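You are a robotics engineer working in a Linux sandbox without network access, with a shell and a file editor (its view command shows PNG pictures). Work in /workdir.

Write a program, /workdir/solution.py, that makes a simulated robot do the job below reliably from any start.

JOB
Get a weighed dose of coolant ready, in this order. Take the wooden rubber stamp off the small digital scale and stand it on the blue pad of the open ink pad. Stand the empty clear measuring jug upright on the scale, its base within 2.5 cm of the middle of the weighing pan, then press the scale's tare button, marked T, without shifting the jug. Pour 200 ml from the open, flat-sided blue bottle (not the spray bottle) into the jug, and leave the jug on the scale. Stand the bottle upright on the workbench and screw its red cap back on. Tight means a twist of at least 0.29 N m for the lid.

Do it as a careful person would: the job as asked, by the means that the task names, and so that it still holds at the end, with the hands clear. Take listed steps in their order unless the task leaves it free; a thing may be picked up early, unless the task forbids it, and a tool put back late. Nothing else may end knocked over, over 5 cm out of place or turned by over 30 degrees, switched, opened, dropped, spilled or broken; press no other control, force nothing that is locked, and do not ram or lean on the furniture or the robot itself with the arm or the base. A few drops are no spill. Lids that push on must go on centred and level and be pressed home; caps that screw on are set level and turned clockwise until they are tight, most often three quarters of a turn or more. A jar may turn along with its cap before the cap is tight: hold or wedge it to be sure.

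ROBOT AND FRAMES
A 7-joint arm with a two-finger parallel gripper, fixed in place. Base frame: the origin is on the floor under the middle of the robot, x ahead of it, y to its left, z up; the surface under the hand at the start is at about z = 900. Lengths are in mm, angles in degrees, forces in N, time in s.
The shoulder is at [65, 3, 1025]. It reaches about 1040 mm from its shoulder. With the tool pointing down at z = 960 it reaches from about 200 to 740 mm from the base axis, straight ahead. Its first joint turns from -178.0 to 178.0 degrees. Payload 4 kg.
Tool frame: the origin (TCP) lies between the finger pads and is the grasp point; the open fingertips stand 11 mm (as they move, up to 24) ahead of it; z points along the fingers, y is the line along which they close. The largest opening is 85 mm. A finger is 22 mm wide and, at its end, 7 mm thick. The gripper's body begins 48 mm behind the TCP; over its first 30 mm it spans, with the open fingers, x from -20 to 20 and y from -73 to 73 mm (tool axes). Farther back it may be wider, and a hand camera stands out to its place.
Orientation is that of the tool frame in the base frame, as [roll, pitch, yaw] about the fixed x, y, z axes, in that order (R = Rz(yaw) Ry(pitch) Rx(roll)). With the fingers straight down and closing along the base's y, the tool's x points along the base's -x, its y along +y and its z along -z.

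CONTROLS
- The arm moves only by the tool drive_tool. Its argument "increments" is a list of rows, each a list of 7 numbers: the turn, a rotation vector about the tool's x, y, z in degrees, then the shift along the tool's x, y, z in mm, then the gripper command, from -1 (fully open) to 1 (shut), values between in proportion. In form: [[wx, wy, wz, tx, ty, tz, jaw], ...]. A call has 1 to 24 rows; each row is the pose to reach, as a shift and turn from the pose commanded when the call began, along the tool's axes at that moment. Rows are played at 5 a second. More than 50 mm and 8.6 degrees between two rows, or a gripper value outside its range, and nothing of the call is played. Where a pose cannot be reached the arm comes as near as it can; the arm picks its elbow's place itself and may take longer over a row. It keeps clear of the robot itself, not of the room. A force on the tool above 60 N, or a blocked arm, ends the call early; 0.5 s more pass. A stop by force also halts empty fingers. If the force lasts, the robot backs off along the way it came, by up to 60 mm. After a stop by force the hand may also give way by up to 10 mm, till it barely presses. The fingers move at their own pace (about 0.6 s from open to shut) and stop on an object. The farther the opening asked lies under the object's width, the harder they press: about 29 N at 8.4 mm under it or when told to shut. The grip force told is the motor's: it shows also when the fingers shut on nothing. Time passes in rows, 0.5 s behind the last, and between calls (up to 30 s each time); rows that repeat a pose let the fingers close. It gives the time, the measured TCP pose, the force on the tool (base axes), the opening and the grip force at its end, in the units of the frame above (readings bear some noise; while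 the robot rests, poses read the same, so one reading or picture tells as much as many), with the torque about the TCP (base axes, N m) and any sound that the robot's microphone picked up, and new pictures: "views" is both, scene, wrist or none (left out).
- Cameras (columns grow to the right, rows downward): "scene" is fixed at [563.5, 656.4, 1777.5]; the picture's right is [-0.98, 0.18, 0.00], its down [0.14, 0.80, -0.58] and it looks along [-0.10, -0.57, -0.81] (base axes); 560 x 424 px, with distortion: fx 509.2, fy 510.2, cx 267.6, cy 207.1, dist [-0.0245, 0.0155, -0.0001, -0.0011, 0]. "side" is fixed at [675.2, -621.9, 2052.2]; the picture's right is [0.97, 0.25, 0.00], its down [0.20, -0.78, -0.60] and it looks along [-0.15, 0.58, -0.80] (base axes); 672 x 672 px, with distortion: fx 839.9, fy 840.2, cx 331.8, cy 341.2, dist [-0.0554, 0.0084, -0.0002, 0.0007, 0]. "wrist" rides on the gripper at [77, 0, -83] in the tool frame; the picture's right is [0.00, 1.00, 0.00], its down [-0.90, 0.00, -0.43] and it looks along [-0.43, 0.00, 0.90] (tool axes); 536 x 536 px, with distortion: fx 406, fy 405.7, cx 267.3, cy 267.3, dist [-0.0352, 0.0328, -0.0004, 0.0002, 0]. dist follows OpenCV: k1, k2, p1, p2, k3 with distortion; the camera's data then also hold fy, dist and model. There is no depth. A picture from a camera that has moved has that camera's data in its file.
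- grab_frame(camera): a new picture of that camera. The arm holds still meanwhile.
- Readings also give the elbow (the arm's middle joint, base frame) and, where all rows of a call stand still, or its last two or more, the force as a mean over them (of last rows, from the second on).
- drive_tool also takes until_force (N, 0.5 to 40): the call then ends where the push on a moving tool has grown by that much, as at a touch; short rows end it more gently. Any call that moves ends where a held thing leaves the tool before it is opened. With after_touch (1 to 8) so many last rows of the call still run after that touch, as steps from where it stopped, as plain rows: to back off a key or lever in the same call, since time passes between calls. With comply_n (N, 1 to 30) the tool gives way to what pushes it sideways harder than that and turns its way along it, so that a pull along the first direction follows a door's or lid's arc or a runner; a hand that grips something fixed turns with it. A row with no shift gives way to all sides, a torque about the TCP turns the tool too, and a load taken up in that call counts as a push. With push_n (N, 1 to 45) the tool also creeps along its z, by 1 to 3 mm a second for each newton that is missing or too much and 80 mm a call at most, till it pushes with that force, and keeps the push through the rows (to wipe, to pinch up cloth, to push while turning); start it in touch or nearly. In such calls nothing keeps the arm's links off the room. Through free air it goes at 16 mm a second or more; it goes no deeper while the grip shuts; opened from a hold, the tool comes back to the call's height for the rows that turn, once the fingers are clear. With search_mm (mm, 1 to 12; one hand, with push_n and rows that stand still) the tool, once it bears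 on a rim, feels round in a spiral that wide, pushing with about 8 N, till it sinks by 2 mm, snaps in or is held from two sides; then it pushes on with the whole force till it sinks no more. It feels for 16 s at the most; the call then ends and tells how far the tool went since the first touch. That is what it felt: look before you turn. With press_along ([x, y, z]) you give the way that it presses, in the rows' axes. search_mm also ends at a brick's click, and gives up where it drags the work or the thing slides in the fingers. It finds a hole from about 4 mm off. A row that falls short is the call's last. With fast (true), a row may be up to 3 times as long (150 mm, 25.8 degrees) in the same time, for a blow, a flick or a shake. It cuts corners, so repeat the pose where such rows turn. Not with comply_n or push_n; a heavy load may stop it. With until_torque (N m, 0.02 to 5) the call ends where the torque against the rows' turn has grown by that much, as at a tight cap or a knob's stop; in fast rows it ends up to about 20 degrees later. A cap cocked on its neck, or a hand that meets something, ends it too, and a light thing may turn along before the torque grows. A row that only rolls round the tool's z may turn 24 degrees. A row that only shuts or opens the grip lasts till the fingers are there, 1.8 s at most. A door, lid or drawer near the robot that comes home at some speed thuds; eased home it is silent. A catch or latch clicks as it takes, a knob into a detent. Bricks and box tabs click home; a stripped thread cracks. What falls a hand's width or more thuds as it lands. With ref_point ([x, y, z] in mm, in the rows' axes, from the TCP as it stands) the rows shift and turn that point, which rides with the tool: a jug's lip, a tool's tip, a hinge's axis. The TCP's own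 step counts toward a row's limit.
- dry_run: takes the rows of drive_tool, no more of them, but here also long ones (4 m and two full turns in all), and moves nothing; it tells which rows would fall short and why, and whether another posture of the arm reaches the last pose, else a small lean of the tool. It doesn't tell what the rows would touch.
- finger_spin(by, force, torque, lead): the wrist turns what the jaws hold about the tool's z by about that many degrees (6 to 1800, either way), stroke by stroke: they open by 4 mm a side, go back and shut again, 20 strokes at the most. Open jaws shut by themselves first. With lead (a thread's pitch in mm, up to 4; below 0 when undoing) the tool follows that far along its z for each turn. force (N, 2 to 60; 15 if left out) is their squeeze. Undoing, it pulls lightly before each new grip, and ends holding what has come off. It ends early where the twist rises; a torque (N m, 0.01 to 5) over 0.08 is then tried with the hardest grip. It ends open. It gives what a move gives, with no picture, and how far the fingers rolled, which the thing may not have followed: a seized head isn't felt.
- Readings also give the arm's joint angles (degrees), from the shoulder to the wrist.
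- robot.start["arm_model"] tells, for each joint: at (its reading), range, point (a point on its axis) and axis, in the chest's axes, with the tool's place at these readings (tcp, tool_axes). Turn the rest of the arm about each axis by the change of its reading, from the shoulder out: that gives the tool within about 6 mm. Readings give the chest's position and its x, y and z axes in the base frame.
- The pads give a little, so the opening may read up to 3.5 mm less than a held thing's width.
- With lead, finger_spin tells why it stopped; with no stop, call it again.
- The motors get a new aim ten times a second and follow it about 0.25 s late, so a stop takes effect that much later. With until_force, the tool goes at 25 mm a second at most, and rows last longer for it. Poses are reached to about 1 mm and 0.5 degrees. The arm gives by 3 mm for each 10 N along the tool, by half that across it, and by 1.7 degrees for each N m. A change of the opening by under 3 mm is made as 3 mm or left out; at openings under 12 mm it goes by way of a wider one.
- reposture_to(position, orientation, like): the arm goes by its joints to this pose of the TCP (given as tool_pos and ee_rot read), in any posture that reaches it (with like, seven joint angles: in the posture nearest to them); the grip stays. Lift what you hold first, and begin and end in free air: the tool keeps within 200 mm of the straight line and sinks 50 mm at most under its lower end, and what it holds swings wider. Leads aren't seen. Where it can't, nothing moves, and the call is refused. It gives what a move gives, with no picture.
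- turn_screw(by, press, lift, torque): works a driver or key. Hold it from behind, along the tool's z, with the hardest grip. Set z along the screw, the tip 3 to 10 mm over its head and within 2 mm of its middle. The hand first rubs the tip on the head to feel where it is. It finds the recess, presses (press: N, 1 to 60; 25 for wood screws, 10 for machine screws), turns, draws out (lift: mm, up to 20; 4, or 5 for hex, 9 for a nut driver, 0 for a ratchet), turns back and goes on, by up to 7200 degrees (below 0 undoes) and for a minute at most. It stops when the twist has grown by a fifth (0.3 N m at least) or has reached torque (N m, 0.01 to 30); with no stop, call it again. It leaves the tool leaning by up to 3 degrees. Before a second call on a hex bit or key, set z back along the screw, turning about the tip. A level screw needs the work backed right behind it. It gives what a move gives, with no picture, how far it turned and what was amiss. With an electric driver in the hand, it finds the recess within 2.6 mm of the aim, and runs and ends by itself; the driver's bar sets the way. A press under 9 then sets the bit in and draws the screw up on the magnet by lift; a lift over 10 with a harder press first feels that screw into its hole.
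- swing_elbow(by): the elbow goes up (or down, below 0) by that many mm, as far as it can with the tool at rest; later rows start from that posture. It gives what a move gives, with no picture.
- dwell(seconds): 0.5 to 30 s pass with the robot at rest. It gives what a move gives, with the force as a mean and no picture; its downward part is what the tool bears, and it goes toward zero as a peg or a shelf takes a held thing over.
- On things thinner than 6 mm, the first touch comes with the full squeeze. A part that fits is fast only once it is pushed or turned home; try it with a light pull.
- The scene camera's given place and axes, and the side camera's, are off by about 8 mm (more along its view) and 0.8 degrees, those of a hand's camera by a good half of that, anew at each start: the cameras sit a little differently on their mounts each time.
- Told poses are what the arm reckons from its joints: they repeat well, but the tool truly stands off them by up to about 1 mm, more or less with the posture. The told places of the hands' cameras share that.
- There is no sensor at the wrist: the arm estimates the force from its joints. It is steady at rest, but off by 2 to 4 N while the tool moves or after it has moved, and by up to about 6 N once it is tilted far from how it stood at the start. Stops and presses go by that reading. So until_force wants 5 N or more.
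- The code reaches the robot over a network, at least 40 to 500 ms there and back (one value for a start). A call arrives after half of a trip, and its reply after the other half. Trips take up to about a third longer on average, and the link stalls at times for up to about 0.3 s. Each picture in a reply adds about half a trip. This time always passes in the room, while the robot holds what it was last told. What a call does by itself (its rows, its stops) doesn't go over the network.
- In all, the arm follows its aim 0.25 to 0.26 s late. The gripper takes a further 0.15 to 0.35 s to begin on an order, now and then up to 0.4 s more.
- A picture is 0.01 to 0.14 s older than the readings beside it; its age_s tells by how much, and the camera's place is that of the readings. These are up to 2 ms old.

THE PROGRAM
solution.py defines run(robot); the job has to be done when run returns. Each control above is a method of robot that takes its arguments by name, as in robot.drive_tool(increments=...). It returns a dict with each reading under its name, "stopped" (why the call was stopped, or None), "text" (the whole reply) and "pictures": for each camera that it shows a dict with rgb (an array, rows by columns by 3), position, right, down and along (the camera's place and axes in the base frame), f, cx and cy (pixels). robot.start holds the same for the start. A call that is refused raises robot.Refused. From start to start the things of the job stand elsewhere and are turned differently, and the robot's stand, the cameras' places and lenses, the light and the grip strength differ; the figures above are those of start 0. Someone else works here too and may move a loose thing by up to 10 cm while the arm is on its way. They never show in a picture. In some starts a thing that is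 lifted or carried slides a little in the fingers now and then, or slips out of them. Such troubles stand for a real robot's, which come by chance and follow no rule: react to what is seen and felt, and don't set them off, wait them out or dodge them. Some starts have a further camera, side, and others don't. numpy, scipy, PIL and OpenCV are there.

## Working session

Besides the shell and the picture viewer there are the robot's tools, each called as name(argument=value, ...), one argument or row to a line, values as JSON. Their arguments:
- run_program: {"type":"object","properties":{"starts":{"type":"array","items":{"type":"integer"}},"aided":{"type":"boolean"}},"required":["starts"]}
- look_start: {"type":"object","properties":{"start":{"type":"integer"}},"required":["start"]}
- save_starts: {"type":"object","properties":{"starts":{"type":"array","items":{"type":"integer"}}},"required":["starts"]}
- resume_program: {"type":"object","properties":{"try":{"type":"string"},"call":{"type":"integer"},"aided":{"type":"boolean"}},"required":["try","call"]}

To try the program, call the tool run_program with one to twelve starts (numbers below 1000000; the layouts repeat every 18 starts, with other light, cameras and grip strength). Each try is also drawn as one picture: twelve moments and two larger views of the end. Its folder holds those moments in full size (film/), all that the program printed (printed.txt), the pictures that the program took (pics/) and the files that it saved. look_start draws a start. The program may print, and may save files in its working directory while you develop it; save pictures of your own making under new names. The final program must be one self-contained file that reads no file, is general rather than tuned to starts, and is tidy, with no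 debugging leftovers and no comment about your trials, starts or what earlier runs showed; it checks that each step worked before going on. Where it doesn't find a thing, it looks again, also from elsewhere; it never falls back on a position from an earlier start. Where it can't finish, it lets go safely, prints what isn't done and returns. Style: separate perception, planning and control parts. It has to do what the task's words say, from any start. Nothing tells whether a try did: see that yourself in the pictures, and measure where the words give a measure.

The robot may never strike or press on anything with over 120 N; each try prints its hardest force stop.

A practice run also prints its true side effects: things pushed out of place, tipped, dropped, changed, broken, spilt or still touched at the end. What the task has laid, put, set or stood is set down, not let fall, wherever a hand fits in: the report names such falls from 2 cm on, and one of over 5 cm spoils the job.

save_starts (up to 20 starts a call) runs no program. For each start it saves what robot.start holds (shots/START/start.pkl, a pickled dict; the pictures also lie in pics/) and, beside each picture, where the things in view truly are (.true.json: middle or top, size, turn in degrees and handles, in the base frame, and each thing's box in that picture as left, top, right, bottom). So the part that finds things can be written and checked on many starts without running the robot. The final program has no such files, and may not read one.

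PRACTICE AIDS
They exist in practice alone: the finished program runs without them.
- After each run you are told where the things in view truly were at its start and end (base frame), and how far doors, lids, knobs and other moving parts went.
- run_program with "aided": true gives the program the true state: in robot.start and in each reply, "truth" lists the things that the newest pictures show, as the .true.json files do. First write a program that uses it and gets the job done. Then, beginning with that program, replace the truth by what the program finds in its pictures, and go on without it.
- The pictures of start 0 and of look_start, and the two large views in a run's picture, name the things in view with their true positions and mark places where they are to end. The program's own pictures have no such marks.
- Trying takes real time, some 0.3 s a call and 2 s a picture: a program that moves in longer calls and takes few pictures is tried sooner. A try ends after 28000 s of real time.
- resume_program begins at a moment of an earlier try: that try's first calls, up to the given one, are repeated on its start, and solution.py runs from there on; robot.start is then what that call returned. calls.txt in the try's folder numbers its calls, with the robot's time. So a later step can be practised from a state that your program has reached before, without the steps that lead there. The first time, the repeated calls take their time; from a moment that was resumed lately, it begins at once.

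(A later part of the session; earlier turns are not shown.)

View /workdir/tmp/m.png

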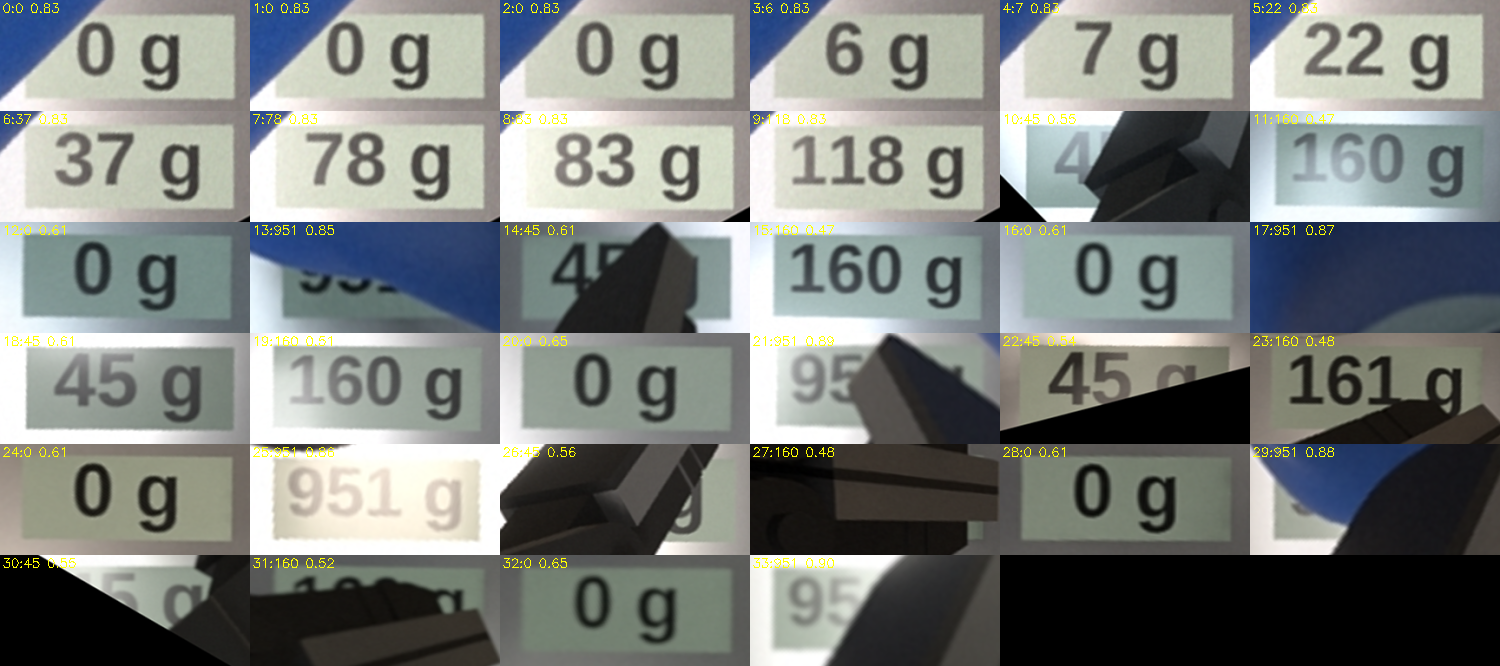

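```bash
cd /workdir && ls src dev && wc -l src/*.py dev/*.py && cat src/00_head.py
```

```text
dev:
ba.py
base0.py
build.sh
cam0.py
crop.py
e1.py
e2.py
e3.py
e4.py
e5.py
e6.py
fake.py
kin0.py
logs.py
mont.py
ovl.py
rec.py
snaps.py
stub.py
summ.py
tplan.py
truth.py
weigh.py
world.py

src:
00_head.py
10_perception.py
20_planning.py
30_control.py
40_job.py
   151 src/00_head.py
   329 src/10_perception.py
   555 src/20_planning.py
   103 src/30_control.py
   238 src/40_job.py
    43 dev/ba.py
    48 dev/base0.py
    27 dev/cam0.py
    13 dev/crop.py
     8 dev/e1.py
    23 dev/e2.py
    28 dev/e3.py
    21 dev/e4.py
    17 dev/e5.py
    13 dev/e6.py
    50 dev/fake.py
    41 dev/kin0.py
    23 dev/logs.py
    16 dev/mont.py
    26 dev/ovl.py
    50 dev/rec.py
     8 dev/snaps.py
    40 dev/stub.py
    13 dev/summ.py
    30 dev/tplan.py
    24 dev/truth.py
    12 dev/weigh.py
    27 dev/world.py
  1977 total
"""Weigh out a dose of coolant: clear the scale, tare a jug on it, pour, and cap the bottle.

Lengths are in mm, angles in degrees, forces in N and time in s. A frame is a 4 x 4 matrix.
A thing's frame has its origin in the middle of its foot and its z axis along its height.

The parts of the program:
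  geometry    frames and paths
  perception  finds the things in pictures and reads the scale
  planning    the arm's kinematics, clearances, grasps, routes and the pouring poses
  control     moves the arm, meters the dose and does the steps of the job
"""
import itertools
from collections import namedtuple

import cv2
import numpy as np
from numpy.linalg import inv, norm
from scipy.optimize import least_squares
from scipy.spatial.transform import Rotation

# ======================================================================================
# Geometry
# ======================================================================================

UP = np.array([0.0, 0.0, 1.0])
BENCH = 900.0

PAN_HEIGHT = 18.0                           # the scale's origin lies under the middle of its pan
BUTTON = np.array([-104.0, -55.0, 21.0])    # top of the tare button, on the scale
DISPLAY = np.array([-103.5, 1.5, 18.5])     # middle of the display, on the scale
PAD_HEIGHT = 14.0
KNOB_HEIGHT = 61.0                          # middle of the stamp's round knob
JUG_HEIGHT, JUG_RADIUS = 145.0, 60.0        # its handle points along its x
NECK_HEIGHT, NECK_RADIUS = 210.0, 17.0      # the bottle's flat sides run along its x
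CAP_SEAT = 207.5                            # the cap's foot, when set loosely on the neck
OPEN = 85.0                                 # the hand's widest opening


def unit(vectors):
    return vectors / np.maximum(norm(vectors, axis=-1, keepdims=True), 1e-9)


def shift(x=0.0, y=0.0, z=0.0):
    frame = np.eye(4)
    frame[:3, 3] = x, y, z
    return frame


def turn(axis, degrees):
    i, j = {"x": (1, 2), "y": (2, 0), "z": (0, 1)}[axis]
    cos, sin = np.cos(np.radians(degrees)), np.sin(np.radians(degrees))
    frame = np.eye(4)
    frame[i, i], frame[i, j], frame[j, i], frame[j, j] = cos, -sin, sin, cos
    return frame


def nudge(values):
    """The frame for a shift (three values) and a rotation vector (three more)."""
    frame = shift(*values[:3])
    frame[:3, :3] = cv2.Rodrigues(np.radians(np.asarray(values[3:], float)))[0]
    return frame


def standing(position, yaw):
    return shift(*position) @ turn("z", yaw)


def hand(yaw, lean=0.0):
    """Fingers down with the camera on the side of `yaw`; `lean` swings the fingers that way."""
    return turn("z", yaw) @ turn("y", -lean) @ turn("x", 180)


def apply(frames, points):
    """Points (n, 3) or one point, carried by one frame or by a stack of frames."""
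    points = np.asarray(points, float)
    origin = frames[..., :3, 3] if points.ndim == 1 else frames[..., None, :3, 3]
    return points @ np.swapaxes(frames[..., :3, :3], -1, -2) + origin


def bearing(vector):
    return np.degrees(np.arctan2(vector[1], vector[0]))


def yaw_of(frame):
    return bearing(frame[:, 0])


def tilt_of(frame):
    return np.degrees(np.arccos(np.clip(frame[2, 2], -1, 1)))


def wrap(degrees, period=360.0):
    return (degrees + period / 2) % period - period / 2


def apart(a, b):
    """The distance and the angle between two frames."""
    cos = (np.trace(a[:3, :3].T @ b[:3, :3]) - 1) / 2
    return norm(a[:3, 3] - b[:3, 3]), np.degrees(np.arccos(np.clip(cos, -1, 1)))


def blend(a, b, shares):
    """The frames that lie these shares of the straight way from a to b."""
    shares = np.asarray(shares, float)[:, None]
    twist = Rotation.from_matrix(a[:3, :3].T @ b[:3, :3]).as_rotvec()
    frames = np.tile(np.eye(4), (len(shares), 1, 1))
    frames[:, :3, :3] = a[:3, :3] @ Rotation.from_rotvec(shares * twist).as_matrix()
    frames[:, :3, 3] = a[:3, 3] + shares * (b[:3, 3] - a[:3, 3])
    return frames


def fill_path(keys, mm=25.0, degrees=7.0, eased=False):
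    """The frames from key to key in steps of about this size, the first key included."""
    path = [keys[0][None]]
    for a, b in zip(keys, keys[1:]):
        distance, angle = apart(a, b)
        steps = max(distance / mm, angle / degrees)
        count = max(1, int(np.ceil(max(steps, 2 * np.sqrt(steps)) if eased else steps)))
        shares = np.arange(1, count + 1) / count
        path.append(blend(a, b, shares ** 2 * (3 - 2 * shares) if eased else shares))
    return np.concatenate(path)


def slab(length, width, corner, z, at=(0.0, 0.0), count=28):
    """Points round a level rectangle with rounded corners."""
    angles = (np.arange(count) + 0.5) * 2 * np.pi / count
    way = np.column_stack([np.cos(angles), np.sin(angles)])
    flat = np.sign(way) * (np.array([length, width]) / 2 - corner) + corner * way + at
    return np.column_stack([flat, np.full(count, float(z))])


def ring(radius, z, at=(0.0, 0.0), count=28):
    return slab(2 * radius, 2 * radius, radius, z, at, count)


WRIST_CAMERA = shift(77, 0, -83) @ turn("y", -25.46) @ turn("z", 90)     # in the tool's frame


def fingertip_reach(opening):
    return np.interp(opening, [0, 40, 60, OPEN], [24, 22, 18, 11])


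def finger_parts(opening):
    """Convex parts, in the tool's frame, that enclose the fingers with a little to spare."""
    pad, tip = opening / 2, fingertip_reach(opening)
    sections = [(13, pad - 2.5, pad + 9, tip + 2), (14, pad - 2.5, pad + 15, tip - 38),
                (21, pad - 5, pad + 27, tip - 50), (22, pad / 2 - 4, pad / 2 + 52, -66)]
    corners = [np.array([(x * half, y, z) for x in (1, -1) for y in (inner, outer)]) for half, inner, outer, z in sections]
    return [np.vstack(pair) * [1, side, 1] for pair in zip(corners, corners[1:]) for side in (1, -1)]
```

```bash
cd /workdir && cat src/10_perception.py
```

```text
# ======================================================================================
# Perception
# ======================================================================================

# The tones of a picture are its lightness, warmth and greenness, as logarithms and with the
# bench's wood at zero. A cue weighs them so that a thing stands out from what lies round it.
# LINE is the cue for edges that may show light or dark, as those of clear things do.
GREY, DARK, BLUE, BROWN, RED, LINE = (0, -8, 0), (-3, 0, 0), (0, -3, 0), (0, 6, 0), (0, 0, -6), ()

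# How a thing looks. `body` lists convex parts, whose joint outline shows by `cue`, and `marks`
# lists further outlines (cue, points). The points `probes` have tones between the two `tones`.
# After a turn by `period` the thing looks the same.
Looks = namedtuple("Looks", "cue body marks probes tones period")


def loft(*sections):
    return [np.vstack(pair) for pair in zip(sections, sections[1:])]


def ball(radius, z):
    return np.vstack([ring(radius * np.cos(angle), z + radius * np.sin(angle)) for angle in np.linspace(-1.4, 1.4, 11)])


BLUISH, REDDISH = ((-4, -4, -0.6), (0.5, -0.62, 0.12)), ((-4, 0.15, -2), (0.4, 3, -0.22))
WOODEN = ((-0.6, -0.14, -0.08), (0.5, 0.2, 0.08))
LOOKS = {
    "scale": Looks(GREY, loft(*(slab(218, 167, 18, z, (-16.5, 0)) for z in (10, PAN_HEIGHT))),
                   [(DARK, ring(9.25, 20, BUTTON[:2])), (LINE, slab(25, 61, 0.5, DISPLAY[2], DISPLAY[:2]))],
                   ring(62, PAN_HEIGHT), ((-1, -0.6, -0.15), (1.2, -0.14, 0.05)), 360),
    "stamp": Looks(BROWN, [*loft(slab(60, 30, 2, 4), slab(60, 30, 2, 22)), *loft(ring(10, 22), ring(8, 50)),
                           ball(16.5, KNOB_HEIGHT)],
                   [], ring(9, KNOB_HEIGHT), ((-1.8, 0.14, -0.2), (0.6, 1.2, 0.08)), 180),
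    "pad": Looks(DARK, loft(*(slab(110, 144, 3, z, (0, 36)) for z in (0, 11))), [(BLUE, slab(96, 58, 1, PAD_HEIGHT))],
                 slab(80, 46, 20, PAD_HEIGHT), BLUISH, 360),
    "jug": Looks(LINE, loft(ring(50, 0), ring(58.5, JUG_HEIGHT)),
                 [(LINE, ring(58.5, JUG_HEIGHT)), (LINE, ring(48.3, 4)), (LINE, slab(36, 22, 2, 134, (76, 0)))],
                 ring(35, 70), ((-0.9, -0.45, -0.1), (0.8, 0.05, 0.08)), 360),
    "bottle": Looks(BLUE, loft(slab(116, 57, 20, 6), slab(116, 57, 20, 140), slab(108, 52, 20, 157),
                               slab(80, 47, 20, 171), slab(62, 43, 20, 187), ring(17.5, 198), ring(17, 209.5)),
                    [(LINE, ring(17, 209.5))], slab(70, 24, 12, 168), BLUISH, 180),
    "cap": Looks(RED, [np.vstack([ring(20, 0), ring(20, 19), ring(18.3, 21.5)])], [], ring(9, 20), REDDISH, 0),
    "spray": Looks(BLUE, loft(slab(80, 52, 24, 5), slab(80, 52, 24, 85), ring(14, 170)), [],
                   ring(10, 140), BLUISH, 180),
    "folder": Looks(RED, [apply(shift(z=46) @ turn("x", 90), np.vstack([ring(12, -51), ring(12, 51)]))],
                    [(BLUE, np.vstack([slab(140, 21, 4, z, (248, y)) for z in (10, 90)])) for y in (-114.5, 114.5)],
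                    ring(7, 50), REDDISH, 360),
}
FINGERTIP = Looks(DARK, [np.vstack([slab(width, 7, 0.5, z) for width, z in ((22, -12), (21.5, -3), (17.5, -0.4))])],
                  [], ring(1, -5), None, 0)


class View:
    """A picture, with the frame of the camera that took it."""

    def __init__(self, picture):
        self.frame = shift(*picture["position"])
        axes = np.column_stack([picture["right"], picture["down"], picture["along"]])
        self.frame[:3, :3] = Rotation.from_matrix(axes).as_matrix()
        self.told = self.frame
        self.focus = np.array([picture["f"], picture.get("fy", picture["f"])])
        self.centre = np.array([picture["cx"], picture["cy"]])
        self.bulge = picture.get("dist", (0, 0))[:2]
        red, green, blue = cv2.split(np.log(picture["rgb"] + np.float32(6)))
        self.tones = cv2.merge([green, red - blue, green - (red + blue) / 2])
        self.clear = np.ones_like(green)        # 0 where the hand or its load is in the way

    def _swell(self, flat):
        square = np.minimum(flat[..., :1] ** 2 + flat[..., 1:] ** 2, 1)
        return 1 + square * (self.bulge[0] + square * self.bulge[1])

    def project(self, points):
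        local = apply(inv(self.frame), points)
        flat = local[..., :2] / np.maximum(local[..., 2:], 10)
        return (self.centre + self.focus * flat * self._swell(flat)).astype(np.float32)

    def rays(self, pixels):
        """The directions, in the camera's axes, in which these pixels look."""
        flat = (pixels - self.centre) / self.focus
        return np.pad(flat / self._swell(flat / self._swell(flat)), ((0, 0), (0, 1)), constant_values=1)

    def mm_per_pixel(self, point):
        return norm(point - self.frame[:3, 3]) / self.focus[0]

    def shows(self, tones):
        """1 where the picture is clear and has tones between these two."""
        low, high = np.float32(tones)
        return self.clear * (cv2.inRange(cv2.blur(self.tones, (3, 3)), low, high) > 0)

    def hide(self, points):
        cv2.fillConvexPoly(self.clear, cv2.convexHull(self.project(points)).astype(np.int32), 0)

    def outline(self, part):
        """Points along the outline of a convex part, and its outward normals in the picture."""
        corners = part[cv2.convexHull(self.project(part), returnPoints=False)[:, 0]]
        corners = np.vstack([corners, corners[:1]])
        run = np.append(0, np.cumsum(norm(np.diff(corners, axis=0), axis=1)))
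        stops = np.linspace(0, run[-1], int(3.5 * np.sqrt(run[-1])), endpoint=False)
        points, ahead = (np.column_stack([np.interp(stops + lead, run, column) for column in corners.T])
                         for lead in (0, 0.5))
        return points, unit(self.project(ahead) - self.project(points))[:, ::-1] * [1, -1]

    def edges(self, looks, frame):
        """The edges (cue, points, normals) that a thing at this frame would show."""
        parts = [apply(frame, part) for part in looks.body]
        points, normals = (np.vstack(pieces) for pieces in zip(*map(self.outline, parts)))
        if len(parts) > 1:
            cover = np.zeros_like(self.clear)
            for part in parts:
                cv2.fillConvexPoly(cover, cv2.convexHull(self.project(part)).round().astype(np.int32), 1)
            outer = sample(cover, self.project(points) + 2.5 * normals) < 0.5
            points, normals = points[outer], normals[outer]
        return [(looks.cue, points, normals)] + [(cue, *self.outline(apply(frame, mark))) for cue, mark in looks.marks]


def sample(image, pixels):
    """The values of an image at these pixels; 0 outside it."""
    grid = np.float32(pixels).reshape(len(pixels), -1, 2)
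    return cv2.remap(image, grid, None, cv2.INTER_LINEAR).reshape(pixels.shape[:-1] + image.shape[2:])


def level_grid(middle, reach, step):
    """A square of level points about a point."""
    steps = np.arange(-round(reach / step), round(reach / step) + 1) * step
    return np.stack(np.meshgrid(steps, steps, [0], indexing="ij"), -1)[:, :, 0] + middle


class Matcher:
    """Fits the edges of one thing to some views."""

    COARSE = 8.0

    def __init__(self, looks, views):
        self.looks, self.views = looks, views
        self.radius = norm(np.vstack(looks.body + [mark for _, mark in looks.marks])[:, :2], axis=1).max()
        self._fields = {}

    def _field(self, view, cue, blur):
        """At each pixel, the drop in a cue, or for LINE the doubled direction across any line."""
        if (view, cue, blur) not in self._fields:
            image = cv2.transform(view.tones, np.float32([cue or (1, 0.5, 0)]))
            image = cv2.GaussianBlur(image, (0, 0), blur if cue else 1)
            x, y = (cv2.Sobel(image, -1, *order, scale=0.125) for order in ((1, 0), (0, 1)))
            if cue:
                field = cv2.merge([x, y]) * np.float32(-2.5 * np.hypot(blur, 1.3))
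            else:
                strength = cv2.GaussianBlur(x * x + y * y, (0, 0), 1.5) + 0.012 ** 2
                field = cv2.GaussianBlur(cv2.merge([x * x - y * y, 2 * x * y]) / strength[..., None], (0, 0), blur)
            self._fields[view, cue, blur] = field
        return self._fields[view, cue, blur]

    def _views_of(self, frame):
        middle = apply(frame, self.looks.probes.mean(0))
        return [view for view in self.views if np.abs(view.project(middle) - view.centre).max()
                < view.centre[0] + self.radius / view.mm_per_pixel(middle)]

    def scores(self, frame, moves, step):
        """How well the edges fit, up to 1, after each of some small moves of a frame."""
        total, count = np.zeros(len(moves)), np.full(len(moves), 1.0)
        for view in self._views_of(frame):
            blur = 2.0 ** np.clip(np.round(np.log2(0.5 * step / view.mm_per_pixel(frame[:3, 3]))), 0, 3)
            for cue, points, normals in view.edges(self.looks, frame):
                pixels = view.project(apply(moves, points))
                x, y = normals.T
                facing = normals if cue else np.column_stack([x * x - y * y, 2 * x * y])
                answer = np.einsum("mni,ni->mn", sample(self._field(view, cue, blur), pixels), facing)
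                seen = sample(view.clear, pixels)
                total += (seen * (answer / (1 + np.abs(answer)) if cue else answer)).sum(1)
                count += (0.92 * seen + 0.08).sum(1)
        return total / count

    def tone_share(self, points):
        """For each set of probe points, the share that has the thing's tones."""
        hits, seen = 0, np.full(len(points), 3.0)
        for view in self.views:
            pixels = view.project(points)
            hits, seen = hits + sample(view.shows(self.looks.tones), pixels).sum(1), seen + sample(view.clear, pixels).sum(1)
        return hits / seen

    def refine(self, frame, steps=(4, 2, 1, 0.4), plane=None):
        """The best fit near a frame, and its score. It moves in the x-y plane of `plane`."""
        for step in steps:
            pivot = shift(*frame[:3, 3]) if plane is None else plane
            turns = [0] if plane is None and not self.looks.period and tilt_of(frame) < 45 else range(-2, 3)
            moves = pivot @ np.array([shift(x * step, y * step) @ turn("z", angle * step * 70 / self.radius)
                                      for x in range(-2, 3) for y in range(-2, 3) for angle in turns]) @ inv(pivot)
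            scores = self.scores(frame, moves, step)
            frame = moves[scores.argmax()] @ frame
        return frame, scores.max()

    def _best_turn(self, frame, period):
        turned = [shift(*frame[:3, 3]) @ turn("z", angle) @ shift(*-frame[:3, 3]) @ frame
                  for angle in range(0, period or 1, 6)]
        return max(turned, key=lambda candidate: self.scores(candidate, np.eye(4)[None], 4)[0])

    def search(self, spots, attitude):
        """The best fits, with their scores, of a thing in this attitude at any of the spots."""
        period = self.looks.period if tilt_of(attitude) < 45 else 360
        yaws = range(0, period, 15) if period and self.looks.cue else [0]
        tiles = np.unique(spots // 200, axis=0, return_inverse=True)[1].ravel()
        scores = np.zeros((len(spots), len(yaws)))
        for tile, (column, yaw) in itertools.product(set(tiles), enumerate(yaws)):
            middle = spots[tiles == tile].mean(0)
            moves = np.array([shift(*spot - middle) for spot in spots[tiles == tile]])
            scores[tiles == tile, column] = self.scores(standing(middle, yaw) @ attitude, moves, self.COARSE)
        fits = []
        while len(fits) < 6 and scores.max(initial=0) > 0:
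            row, column = np.unravel_index(scores.argmax(), scores.shape)
            scores[norm(spots - spots[row], axis=1) < 20] = 0
            rough, _ = self.refine(standing(spots[row], yaws[column]) @ attitude, (6, 3))
            fits.append(self.refine(self._best_turn(rough, period)))
        return sorted(fits, key=lambda fit: -fit[1])


def wood_tones(views):
    """The tones of the bench: the warmer half of all that is light and neither red nor green."""
    tones = np.vstack([view.tones[::4, ::4].reshape(-1, 3) for view in views])
    tones = tones[(tones[:, 0] > 4.3) & (np.abs(tones[:, 1] - 0.2) < 0.5) & (np.abs(tones[:, 2] - 0.03) < 0.12)]
    warmth = np.uint8(250 * (tones[:, 1] + 0.3))
    return np.median(tones[warmth > cv2.threshold(warmth, 0, 1, cv2.THRESH_OTSU)[0]], 0)


def match_grain(views, reach=25):
    """Pairs of pixels, in two views each, that show the same mark in the bench's wood."""
    woods = [view.shows(WOODEN) for view in views]

    def patch(i, spot, half):
        pixels = views[i].project(level_grid(spot, half, 1))
        light = sample(views[i].tones, pixels)[..., 0]
        return cv2.GaussianBlur(light, (0, 0), 1.2) - cv2.GaussianBlur(light, (0, 0), 5)

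    for i, view in enumerate(views):
        inner = cv2.erode(woods[i], np.ones((27, 27)), borderValue=0).astype(np.uint8)
        light = cv2.GaussianBlur(view.tones[..., 0], (0, 0), 1.5)
        corners = cv2.goodFeaturesToTrack(light, 60, 0.02, 14, mask=inner, blockSize=9)
        for pixel in [] if corners is None else corners:
            spot = on_bench(view.frame, view.rays(pixel))[0]
            for j in range(len(views)):
                if j != i and sample(woods[j], views[j].project(spot + ring(18, 0))).mean() > 0.95:
                    likeness = cv2.matchTemplate(patch(j, spot, 16 + reach), patch(i, spot, 16), cv2.TM_CCOEFF_NORMED)
                    _, best, _, (y, x) = cv2.minMaxLoc(cv2.resize(likeness, None, None, 5, 5, cv2.INTER_CUBIC))
                    if best > 0.8:
                        offset = (np.array([x, y]) - 2) / 5 - reach
                        yield i, pixel, j, views[j].project([spot + np.append(offset, 0)])


def on_bench(frames, rays):
    """Where rays, given in their cameras' axes, meet the bench."""
    ways = (frames[..., :3, :3] @ rays[..., None])[..., 0]
    return frames[..., :3, 3] + ways * ((BENCH - frames[..., 2, 3]) / ways[..., 2])[..., None]


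class Eyes:
    """Finds the things in the pictures of the hand's camera."""

    LEAST_SCORE = {"scale": 0.35, "stamp": 0.35, "pad": 0.35, "jug": 0.17, "bottle": 0.35, "cap": 0.35,
                   "spray": 0.15, "folder": 0.25}

    def __init__(self):
        self.wood = None
        self.mount = np.eye(4)      # the hand's camera, in the frame in which it is said to be
        self.overviews = []

    def hand_view(self, picture, gap, load=None):
        """`load` holds points, in the tool's frame, round a thing in the hand."""
        view = View(picture)
        view.frame = view.told @ self.mount
        view.tones -= 0 if self.wood is None else self.wood
        tool = view.told @ inv(WRIST_CAMERA)
        for part in finger_parts(gap) + ([] if load is None else [load]):
            view.hide(apply(tool, part))
        return view

    def take_in(self, pictures):
        """Keep these pictures as the overviews, and learn the wood's tones from them."""
        self.wood = wood_tones([View(picture) for picture in pictures])
        self.overviews = [self.hand_view(picture, OPEN) for picture in pictures]

    def calibrate(self, pictures):
        """Find how the camera really sits on the hand, from pictures taken with the hand open.

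        Marks in the wood must come out at the same place from all sides, and the fingertips where
        they are.
        """
        self.take_in(pictures)
        views = self.overviews
        pairs = [(i, views[i].rays(a)[0], j, views[j].rays(b)[0]) for i, a, j, b in match_grain(views)]
        if len(pairs) < 30:
            return False
        first, first_rays, second, second_rays = map(np.array, zip(*pairs))
        blurred = View({**pictures[0], "rgb": np.mean([picture["rgb"] for picture in pictures], 0, np.float32)})

        def grain_misses(offset):
            frames = np.array([view.told for view in views]) @ nudge(offset)
            gaps = on_bench(frames[first], first_rays) - on_bench(frames[second], second_rays)
            return np.append(gaps[:, :2], offset / [4, 4, 7, 0.3, 0.3, 0.3])

        def all_misses(offset):
            blurred.frame = WRIST_CAMERA @ nudge(offset)
            return np.append(grain_misses(offset), np.tile(0.25 * (blurred.project(tips) - tip_pixels), 30))

        rough = least_squares(grain_misses, np.zeros(6), loss="soft_l1", f_scale=0.4).x
        blurred.frame = WRIST_CAMERA @ nudge(rough)
        tips = np.array([(0, side * (OPEN / 2 + 3.5), fingertip_reach(OPEN)) for side in (1, -1)])
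        fits = [Matcher(FINGERTIP, [blurred]).refine(shift(*tip), (1, 0.5, 0.2, 0.1)) for tip in tips]
        tip_pixels = blurred.project([frame[:3, 3] for frame, _ in fits])
        self.mount = nudge(least_squares(all_misses, rough, loss="soft_l1", f_scale=0.4).x)
        self.info = rough, self.mount[:3, 3], [(f[:2, 3], round(float(s), 2)) for f, s in fits]
        self.take_in(pictures)
        return True

    def _accepts(self, name, matcher, frame, score):
        return score > self.LEAST_SCORE[name] and matcher.tone_share(apply(frame, matcher.looks.probes)[None])[0] > 0.3

    def fit(self, name, views, guess):
        """The frame of a thing that stands about at the guess, or None."""
        matcher = Matcher(LOOKS[name], views)
        frame, score = matcher.refine(guess)
        return frame if self._accepts(name, matcher, frame, score) else None

    def search(self, name, views, middle, reach, attitude=np.eye(4)):
        looks = LOOKS[name]
        matcher = Matcher(looks, views)
        spots = level_grid(middle, reach, matcher.COARSE).reshape(-1, 3)
        probes = apply(attitude, looks.probes)
        probes = ring(norm(probes[:, :2], axis=1).mean(), probes[:, 2].mean(), count=8)
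        shares = np.concatenate([matcher.tone_share(chunk[:, None] + probes) for chunk in np.array_split(spots, 3)])
        return matcher.search(spots[shares > 0.75 * max(shares.max(), 0.3)], attitude)
```

```bash
cd /workdir && sed -n 1,300p src/20_planning.py
```

```text
# ======================================================================================
# Planning
# ======================================================================================

# The room that each thing takes up: boxes (low corner, high corner, radius of the upright
# edges) in the thing's frame. The frame of the sheet folder lies under its red grip and also
# carries what is built in with it: the press, the cabinet and the wall.
SOLIDS = {
    "scale": [((-128, -85, 0), (92, 85, 19), 15)],
    "stamp": [((-31, -16, 0), (31, 16, 25), 2), ((-17, -17, 25), (17, 17, 78), 17)],
    "pad": [((-55, -36, 0), (55, 108, 16), 2)],
    "jug": [((-55, -55, 0), (55, 55, 70), 55), ((-61, -61, 70), (61, 61, 146), 61),
            ((-74, -15, 120), (-50, 15, 146), 10), ((50, -10, 25), (101, 10, 135), 2)],
    "bottle": [((-59, -29, 0), (59, 29, 165), 12), ((-48, -26, 165), (48, 26, 185), 15),
               ((-32, -23, 185), (32, 23, 200), 20), ((-18, -18, 200), (18, 18, 223), 18)],
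    "cap": [((-20, -20, 0), (20, 20, 22), 20)],
    "spray": [((-48, -48, 0), (48, 48, 160), 48), ((-72, -72, 160), (72, 72, 245), 72)],
    "folder": [((176, -133, 0), (326, 133, 97), 2), ((140, -106, 60), (178, 106, 85), 2),
               ((-14, -87, 30), (14, 87, 58), 2), ((0, -87, 35), (148, -73, 66), 2),
               ((0, 73, 35), (148, 87, 66), 2),
               ((258, -106, 90), (312, 106, 202), 2), ((300, -68, 165), (396, 68, 195), 2),
               ((13, 260, 0), (273, 415, 45), 2), ((58, 280, 0), (263, 380, 260), 2),
               ((103, 275, 200), (148, 315, 490), 2), ((493, 50, 0), (654, 460, 330), 2),
               ((654, -1500, 0), (900, 600, 1500), 2)],
}
ROBOT_SOLIDS = [((-900, 148, 700), (-21, 216, 1800), 34)]     # the stand's mast, and no way round it

HOVER = 110.0           # how far before a grasp the hand stops to look
RETREAT = 80.0
ROOM = 22.0             # clearance sought on the way
CAP_GRIP = 29.0         # height of the tool's origin over the foot of the held cap
BODY_GRIP = shift(-14.5, 0, 92) @ hand(0, 82)       # so deep that the palm backs the bottle
BODY_LEAD = np.array([shift(-70, 0, 290) @ hand(0, 58), shift(-40, 0, 215) @ hand(0, 80),
                      shift(-30, 0, 100) @ hand(0, 82)])
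SAFE_TILT, FIRST_TILT, LAST_TILT = 25.0, 50.0, 95.0

WIDTHS = {"stamp": 31.5, "jug": 6.0, "bottle": 34.0, "cap": 39.5}      # at knob, rim, neck and cap
BODY_WIDTH = 57.0

Plan = namedtuple("Plan", "posture opening width grip lead way")
Pour = namedtuple("Pour", "bottle plan route side last_tilt")


class Kinematics:
    """The seven-joint arm. All methods work on stacks of postures."""

    UPPER, FORE, HAND = 420.76, 314.34, 309.5
    LINKS = np.array([[0, 0, 0], [0, -5.38, 0], [0, -6.4, 210.38], [0, 6.38, 210.38],
                      [0, 6.4, 208.44], [0, 0.2, 105.9], [0, 0.15, 167.5], [0, 0, 142.0]])
    AXES = ((2, 1), (1, 1), (2, -1), (1, 1), (2, -1), (1, 1), (2, -1))      # axis and sense
    LOW = np.array([-175, -126, -175, 2, -175, -117, -175.0])
    HIGH = np.array([175, 126, 175, 145, 175, 117, 175.0])
    ELBOW_SWINGS = np.radians(np.arange(-84, 85, 14.0))

    def __init__(self, chest):
        self.shoulder = np.asarray(chest, float) + [60, 0, 0]

    def forward(self, joints):
        """The tool's frame, a point on each joint's axis, and the axes."""
        angles = np.radians(joints)
        stack = angles.shape[:-1]
        basis = np.tile(np.eye(3), stack + (1, 1))
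        point, points, axes = self.shoulder, [], []
        for joint, (axis, sense) in enumerate(self.AXES):
            point = point + basis @ self.LINKS[joint]
            points.append(point)
            axes.append(sense * basis[..., axis])
            cos, sin = np.cos(angles[..., joint, None]), sense * np.sin(angles[..., joint, None])
            i, j = (axis + 1) % 3, (axis + 2) % 3
            basis[..., i], basis[..., j] = (cos * basis[..., i] + sin * basis[..., j],
                                            cos * basis[..., j] - sin * basis[..., i])
        tool = np.tile(np.eye(4), stack + (1, 1))
        tool[..., :3, :3] = basis * [-1, -1, 1]
        tool[..., :3, 3] = point + basis @ self.LINKS[7]
        return tool, np.stack(points, -2), np.stack(axes, -2)

    def postures(self, tools):
        """For each tool frame a choice of postures that reach it; NaN where it is too far."""
        wrist = (tools[..., :3, 3] - self.HAND * tools[..., :3, 2] - self.shoulder)[..., None, :]
        far, out = norm(wrist, axis=-1, keepdims=True), unit(wrist)
        with np.errstate(invalid="ignore"):
            bend = np.arccos((far ** 2 - self.UPPER ** 2 - self.FORE ** 2) / (2 * self.UPPER * self.FORE))
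            rise = np.arccos((far ** 2 + self.UPPER ** 2 - self.FORE ** 2) / (2 * far * self.UPPER))
        above = unit(UP - out * out[..., 2:])
        swings = self.ELBOW_SWINGS[:, None]
        toward_elbow = above * np.cos(swings) + np.cross(out, above) * np.sin(swings)
        hinge = np.cross(toward_elbow, out)

        def link(angle):
            along = out * np.cos(angle) + toward_elbow * np.sin(angle)
            return np.stack([np.cross(hinge, along), hinge, along], -1)

        def zyz(m, flip):
            return (np.arctan2(flip * m[..., 1, 2], flip * m[..., 0, 2]),
                    flip * np.arccos(np.clip(m[..., 2, 2], -1, 1)),
                    np.arctan2(flip * m[..., 2, 1], -flip * m[..., 2, 0]))

        upper = link(rise)
        rest = np.swapaxes(link(rise - bend), -1, -2) @ (tools[..., None, :3, :3] * [-1, -1, 1])
        found = []
        for shoulder_flip, wrist_flip in itertools.product((1, -1), repeat=2):
            (q1, q2, q3), (q5, q6, q7) = zyz(upper, shoulder_flip), zyz(rest, wrist_flip)
            found.append(np.stack([q1, q2, -q3, bend[..., 0] + 0 * q1, -q5, q6, -q7], -1))
        return np.degrees(np.concatenate(found, -2))

    def slack(self, joints):
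        """How far a posture is from the joints' stops and from the arm's full stretch."""
        slack = np.minimum(joints - self.LOW, self.HIGH - joints).min(-1)
        return np.nan_to_num(np.minimum(slack, 0.7 * (joints[..., 3] - 14)), nan=-99.0)

    def track(self, joints, path):
        """The postures that the drive takes along a path, and whether it keeps to the path."""
        lever, trace = 300.0, []
        keeps = np.ones(len(joints), bool)
        for goal in path:
            before = joints
            for _ in range(2):
                tool, points, axes = self.forward(joints)
                twist = np.cross(tool[:, :3, :3], goal[:3, :3], axisa=1, axisb=0).sum(1) / 2
                error = np.hstack([goal[:3, 3] - tool[:, :3, 3], lever * twist])
                effect = np.concatenate([np.cross(axes, tool[:, None, :3, 3] - points), lever * axes], 2)
                gram = np.swapaxes(effect, 1, 2) @ effect + 60 * np.eye(6)
                joints = joints + np.degrees(effect @ np.linalg.solve(gram, error[..., None]))[..., 0]
            keeps &= (norm(error, axis=1) < 12) & (np.abs(joints - before).max(1) < 18)
            trace.append(joints)
        return np.stack(trace, 1), keeps

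    def bearing_to(self, point):
        return bearing(point[:3] - self.shoulder)

    @staticmethod
    def overview(heading):
        """The hand high above everything, its camera looking down."""
        return np.array([heading, 12, 0, 28, 0, 108, 0.0])


def hand_spheres(opening):
    """Spheres (x, y, z, radius) in the tool's frame that enclose the hand."""
    pad, tip = opening / 2 + 2, fingertip_reach(opening)
    paired = [(0, pad, tip - 9, 11), (0, pad + 3, tip - 27, 14), (0, pad + 10, tip - 52, 22),
              (0, pad / 2 + 27, -68, 24), (56, 24, -156, 27)]
    single = [(0, 0, -72, 26), (-36, 0, -104, 26), (82, 0, -102, 23), (55, 0, -115, 20),
              (0, 0, -310, 60)] + [(0, 0, z, 43) for z in range(-125, -280, -36)]
    return np.array(single + [(x, side * y, z, r) for x, y, z, r in paired for side in (1, -1)], float)


def skin(name):
    """Points all over a thing, in its frame."""
    points = []
    for low, high, corner in SOLIDS[name]:
        size, middle = np.subtract(high, low), np.add(high, low) / 2
        count = 16 if corner > 30 else 8 if corner > 5 else 4
        for z in np.linspace(low[2], high[2], 2 + int(size[2] // 60)):
            points.append(slab(size[0], size[1], corner, z, middle[:2], count))
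            if size[0] - 2 * corner > 60:
                points.append([[middle[0], low[1], z], [middle[0], high[1], z]])
    return np.vstack(points)


def laden_spheres(name, grip, width):
    """Spheres in the tool's frame that enclose the hand and the thing in it."""
    return np.vstack([hand_spheres(width), np.pad(apply(inv(grip), skin(name)), ((0, 0), (0, 1)))])


def stays_clear(room, wanted):
    """Whether clearances along a path reach what is wanted, but for tight places at its ends."""
    steps = np.arange(len(room))
    near_ends = np.minimum(room[0] + 2 * steps, room[-1] + 2 * steps[::-1]) - 4
    return bool((room >= np.minimum(wanted, near_ends)).all())


def lead_in(grip):
    """Where the hand stops to look on its way into a grip."""
    return [grip @ shift(z=-HOVER), grip @ shift(z=-45)]


def at_height(frame, z):
    return shift(z=z - frame[2, 3]) @ frame


class PourArc:
    """The frames of the bottle as it tips with its lip over the jug.

    The held bottle hides all of the hand camera's picture but the upper corners. So as it tips
    it also swings about its lip, to keep the scale's display in the corner given by `side`.
    """

    def __init__(self, scale, jug, grip, side):
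        self.rim = apply(jug, (0, 0, JUG_HEIGHT))
        digits = apply(scale, DISPLAY + [0, 5, 0])
        self.tilts = np.arange(FIRST_TILT, LAST_TILT + 1, 5.0)
        angles, swings = np.array([yaw_of(scale) - 110 * side, 15.0 * side]), []
        for tilt in self.tilts:
            corner = np.array([0.57 * side, np.interp(tilt, [50, 60, 95], [-0.36, -0.42, -0.54])])

            def miss(candidate):
                seen = apply(inv(self._frame(tilt, *candidate) @ grip @ WRIST_CAMERA), digits)
                return seen[:2] / seen[2] - corner

            angles = least_squares(miss, angles).x
            swings.append(angles)
        self.swings = np.array(swings)

    def _frame(self, tilt, heading, roll):
        behind = np.interp(tilt, [25, 45], [70, 15])
        above = np.interp(tilt, [25, 45, 60, 90], [135, 112, 88, 58])
        return (standing(self.rim, heading) @ shift(-behind, 0, above) @ turn("y", tilt)
                @ shift(-NECK_RADIUS, 0, -218) @ turn("z", roll))

    def frame(self, tilt, swung_as_at=None):
        swung = max(tilt, 1.6 * FIRST_TILT - 0.6 * tilt - 3) if swung_as_at is None else swung_as_at
        return self._frame(tilt, *(np.interp(swung, self.tilts, column) for column in self.swings.T))

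    def frames(self, first, last):
        return [self.frame(tilt) for tilt in np.linspace(first, last, 2 + int(abs(last - first) // 6))]


class Planner:
    """Chooses grasps and ways among the things in `places`, which the caller keeps up to date."""

    def __init__(self, kinematics, places):
        self.kinematics = kinematics
        self.places = places

    # ---- clearances

    def room(self, centres, radii, ignore=()):
        """The least clearance in each set (last axis but one) of spheres."""
        least = np.full(centres.shape[:-1], 150.0)
        things = [(frame, SOLIDS[name]) for name, frame in self.places.items() if name not in ignore]
        for frame, boxes in things + [(np.eye(4), ROBOT_SOLIDS)]:
            x, y, z = np.moveaxis(apply(inv(frame), centres), -1, 0)
            for low, high, corner in boxes:
                over = np.maximum(low[2] - z, z - high[2])
                ahead = np.maximum(low[0] - x, x - high[0])
                aside = np.maximum(low[1] - y, y - high[1])
                near = np.maximum(np.maximum(ahead, aside), over) < least
                ahead, aside, over = ahead[near] + corner, aside[near] + corner, over[near]
                level = self._box_distance(ahead, aside) - corner
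                least[near] = np.minimum(least[near], self._box_distance(level, over))
        return (least - radii).min(-1)

    @staticmethod
    def _box_distance(a, b):
        return np.hypot(np.maximum(a, 0), np.maximum(b, 0)) + np.minimum(np.maximum(a, b), 0)

    def sweep(self, frames, spheres, ignore=()):
        return self.room(apply(frames, spheres[:, :3]), spheres[:, 3], ignore)

    def arm_room(self, joints, ignore=()):
        """The clearance of the arm's links from the room, and of the hand from the arm."""
        tool, points, _ = self.kinematics.forward(joints)
        shoulder, elbow, wrist = (points[..., i, None, :] for i in (1, 3, 5))
        shares = np.linspace(0, 1, 6)[:, None]
        upper, fore = shoulder + shares * (elbow - shoulder), elbow + shares * (wrist - elbow)
        links = np.concatenate([upper, fore], -2)
        trunk = np.concatenate([upper, shoulder - 70 * UP, shoulder - 140 * UP], -2)
        spheres = hand_spheres(OPEN / 2)
        gaps = norm(apply(tool, spheres[:, :3])[..., None, :, :] - trunk[..., None, :], axis=-1)
        own = (gaps - spheres[:, 3]).min((-1, -2)) - 55
        return np.minimum.reduce([self.room(links, 52.0, ignore), links[..., 2].min(-1) - 52 - BENCH, own])

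    # ---- postures and free travel

    def _follow(self, postures, keys, ignore):
        """Of these postures, those that get along the keys: their traces, and their least slack."""
        trace, keeps = self.kinematics.track(postures, fill_path(keys))
        slack = self.kinematics.slack(trace).min(1)
        good = keeps & (slack > 2)
        if good.any():
            good[good] = self.arm_room(trace[good, ::2], ignore).min(1) > 15
        return trace[good], slack[good]

    def can_follow(self, joints, keys, ignore=()):
        return len(self._follow(joints[None], keys, ignore)[0]) > 0

    def _traces(self, keys, ignore):
        """All the ways in which the arm gets along the keys, and the merit of each."""
        choice = self.kinematics.postures(keys[0])
        traces, slack = self._follow(choice[self.kinematics.slack(choice) > 2], keys, ignore)
        elbow_height = self.kinematics.forward(traces[:, 0])[1][:, 3, 2]
        return traces, np.minimum(slack, 20) + 0.03 * elbow_height - 0.06 * np.abs(traces[:, 0, 2])

    def posture_for(self, keys, joints, ignore=()):
        """The best posture in which to begin a path of the tool, or None."""
        traces, merit = self._traces(keys, ignore)
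        return traces[np.argmax(merit - 0.04 * norm(traces[:, 0] - joints, axis=1)), 0] if len(traces) else None

    def _route_faults(self, stops, spheres, ignore, upright, floor):
        """By how much each of some routes fails in clearance, joint range or uprightness."""
        shares = np.linspace(0, 1, int(np.clip(np.abs(np.diff(stops, axis=1)[..., :6]).max() / 4, 6, 30)))
        trace = np.concatenate([stops[:, [i]] + shares[:, None] * (stops[:, [i + 1]] - stops[:, [i]])
                                for i in range(stops.shape[1] - 1)], 1)
        tools = self.kinematics.forward(trace)[0]
        centres = apply(tools, spheres[:, :3])
        over_clutter = (centres[..., 2] - spheres[:, 3]).min(-1) - floor
        measures = [(np.minimum(self.room(centres, spheres[:, 3], ignore), over_clutter), 2 * ROOM),
                    (self.arm_room(trace, ignore), ROOM), (self.kinematics.slack(trace), 4)]
        if upright is not None:
            measures.append((-np.degrees(np.arccos(np.clip(tools[..., 2, :3] @ upright, -1, 1))), -SAFE_TILT))
```

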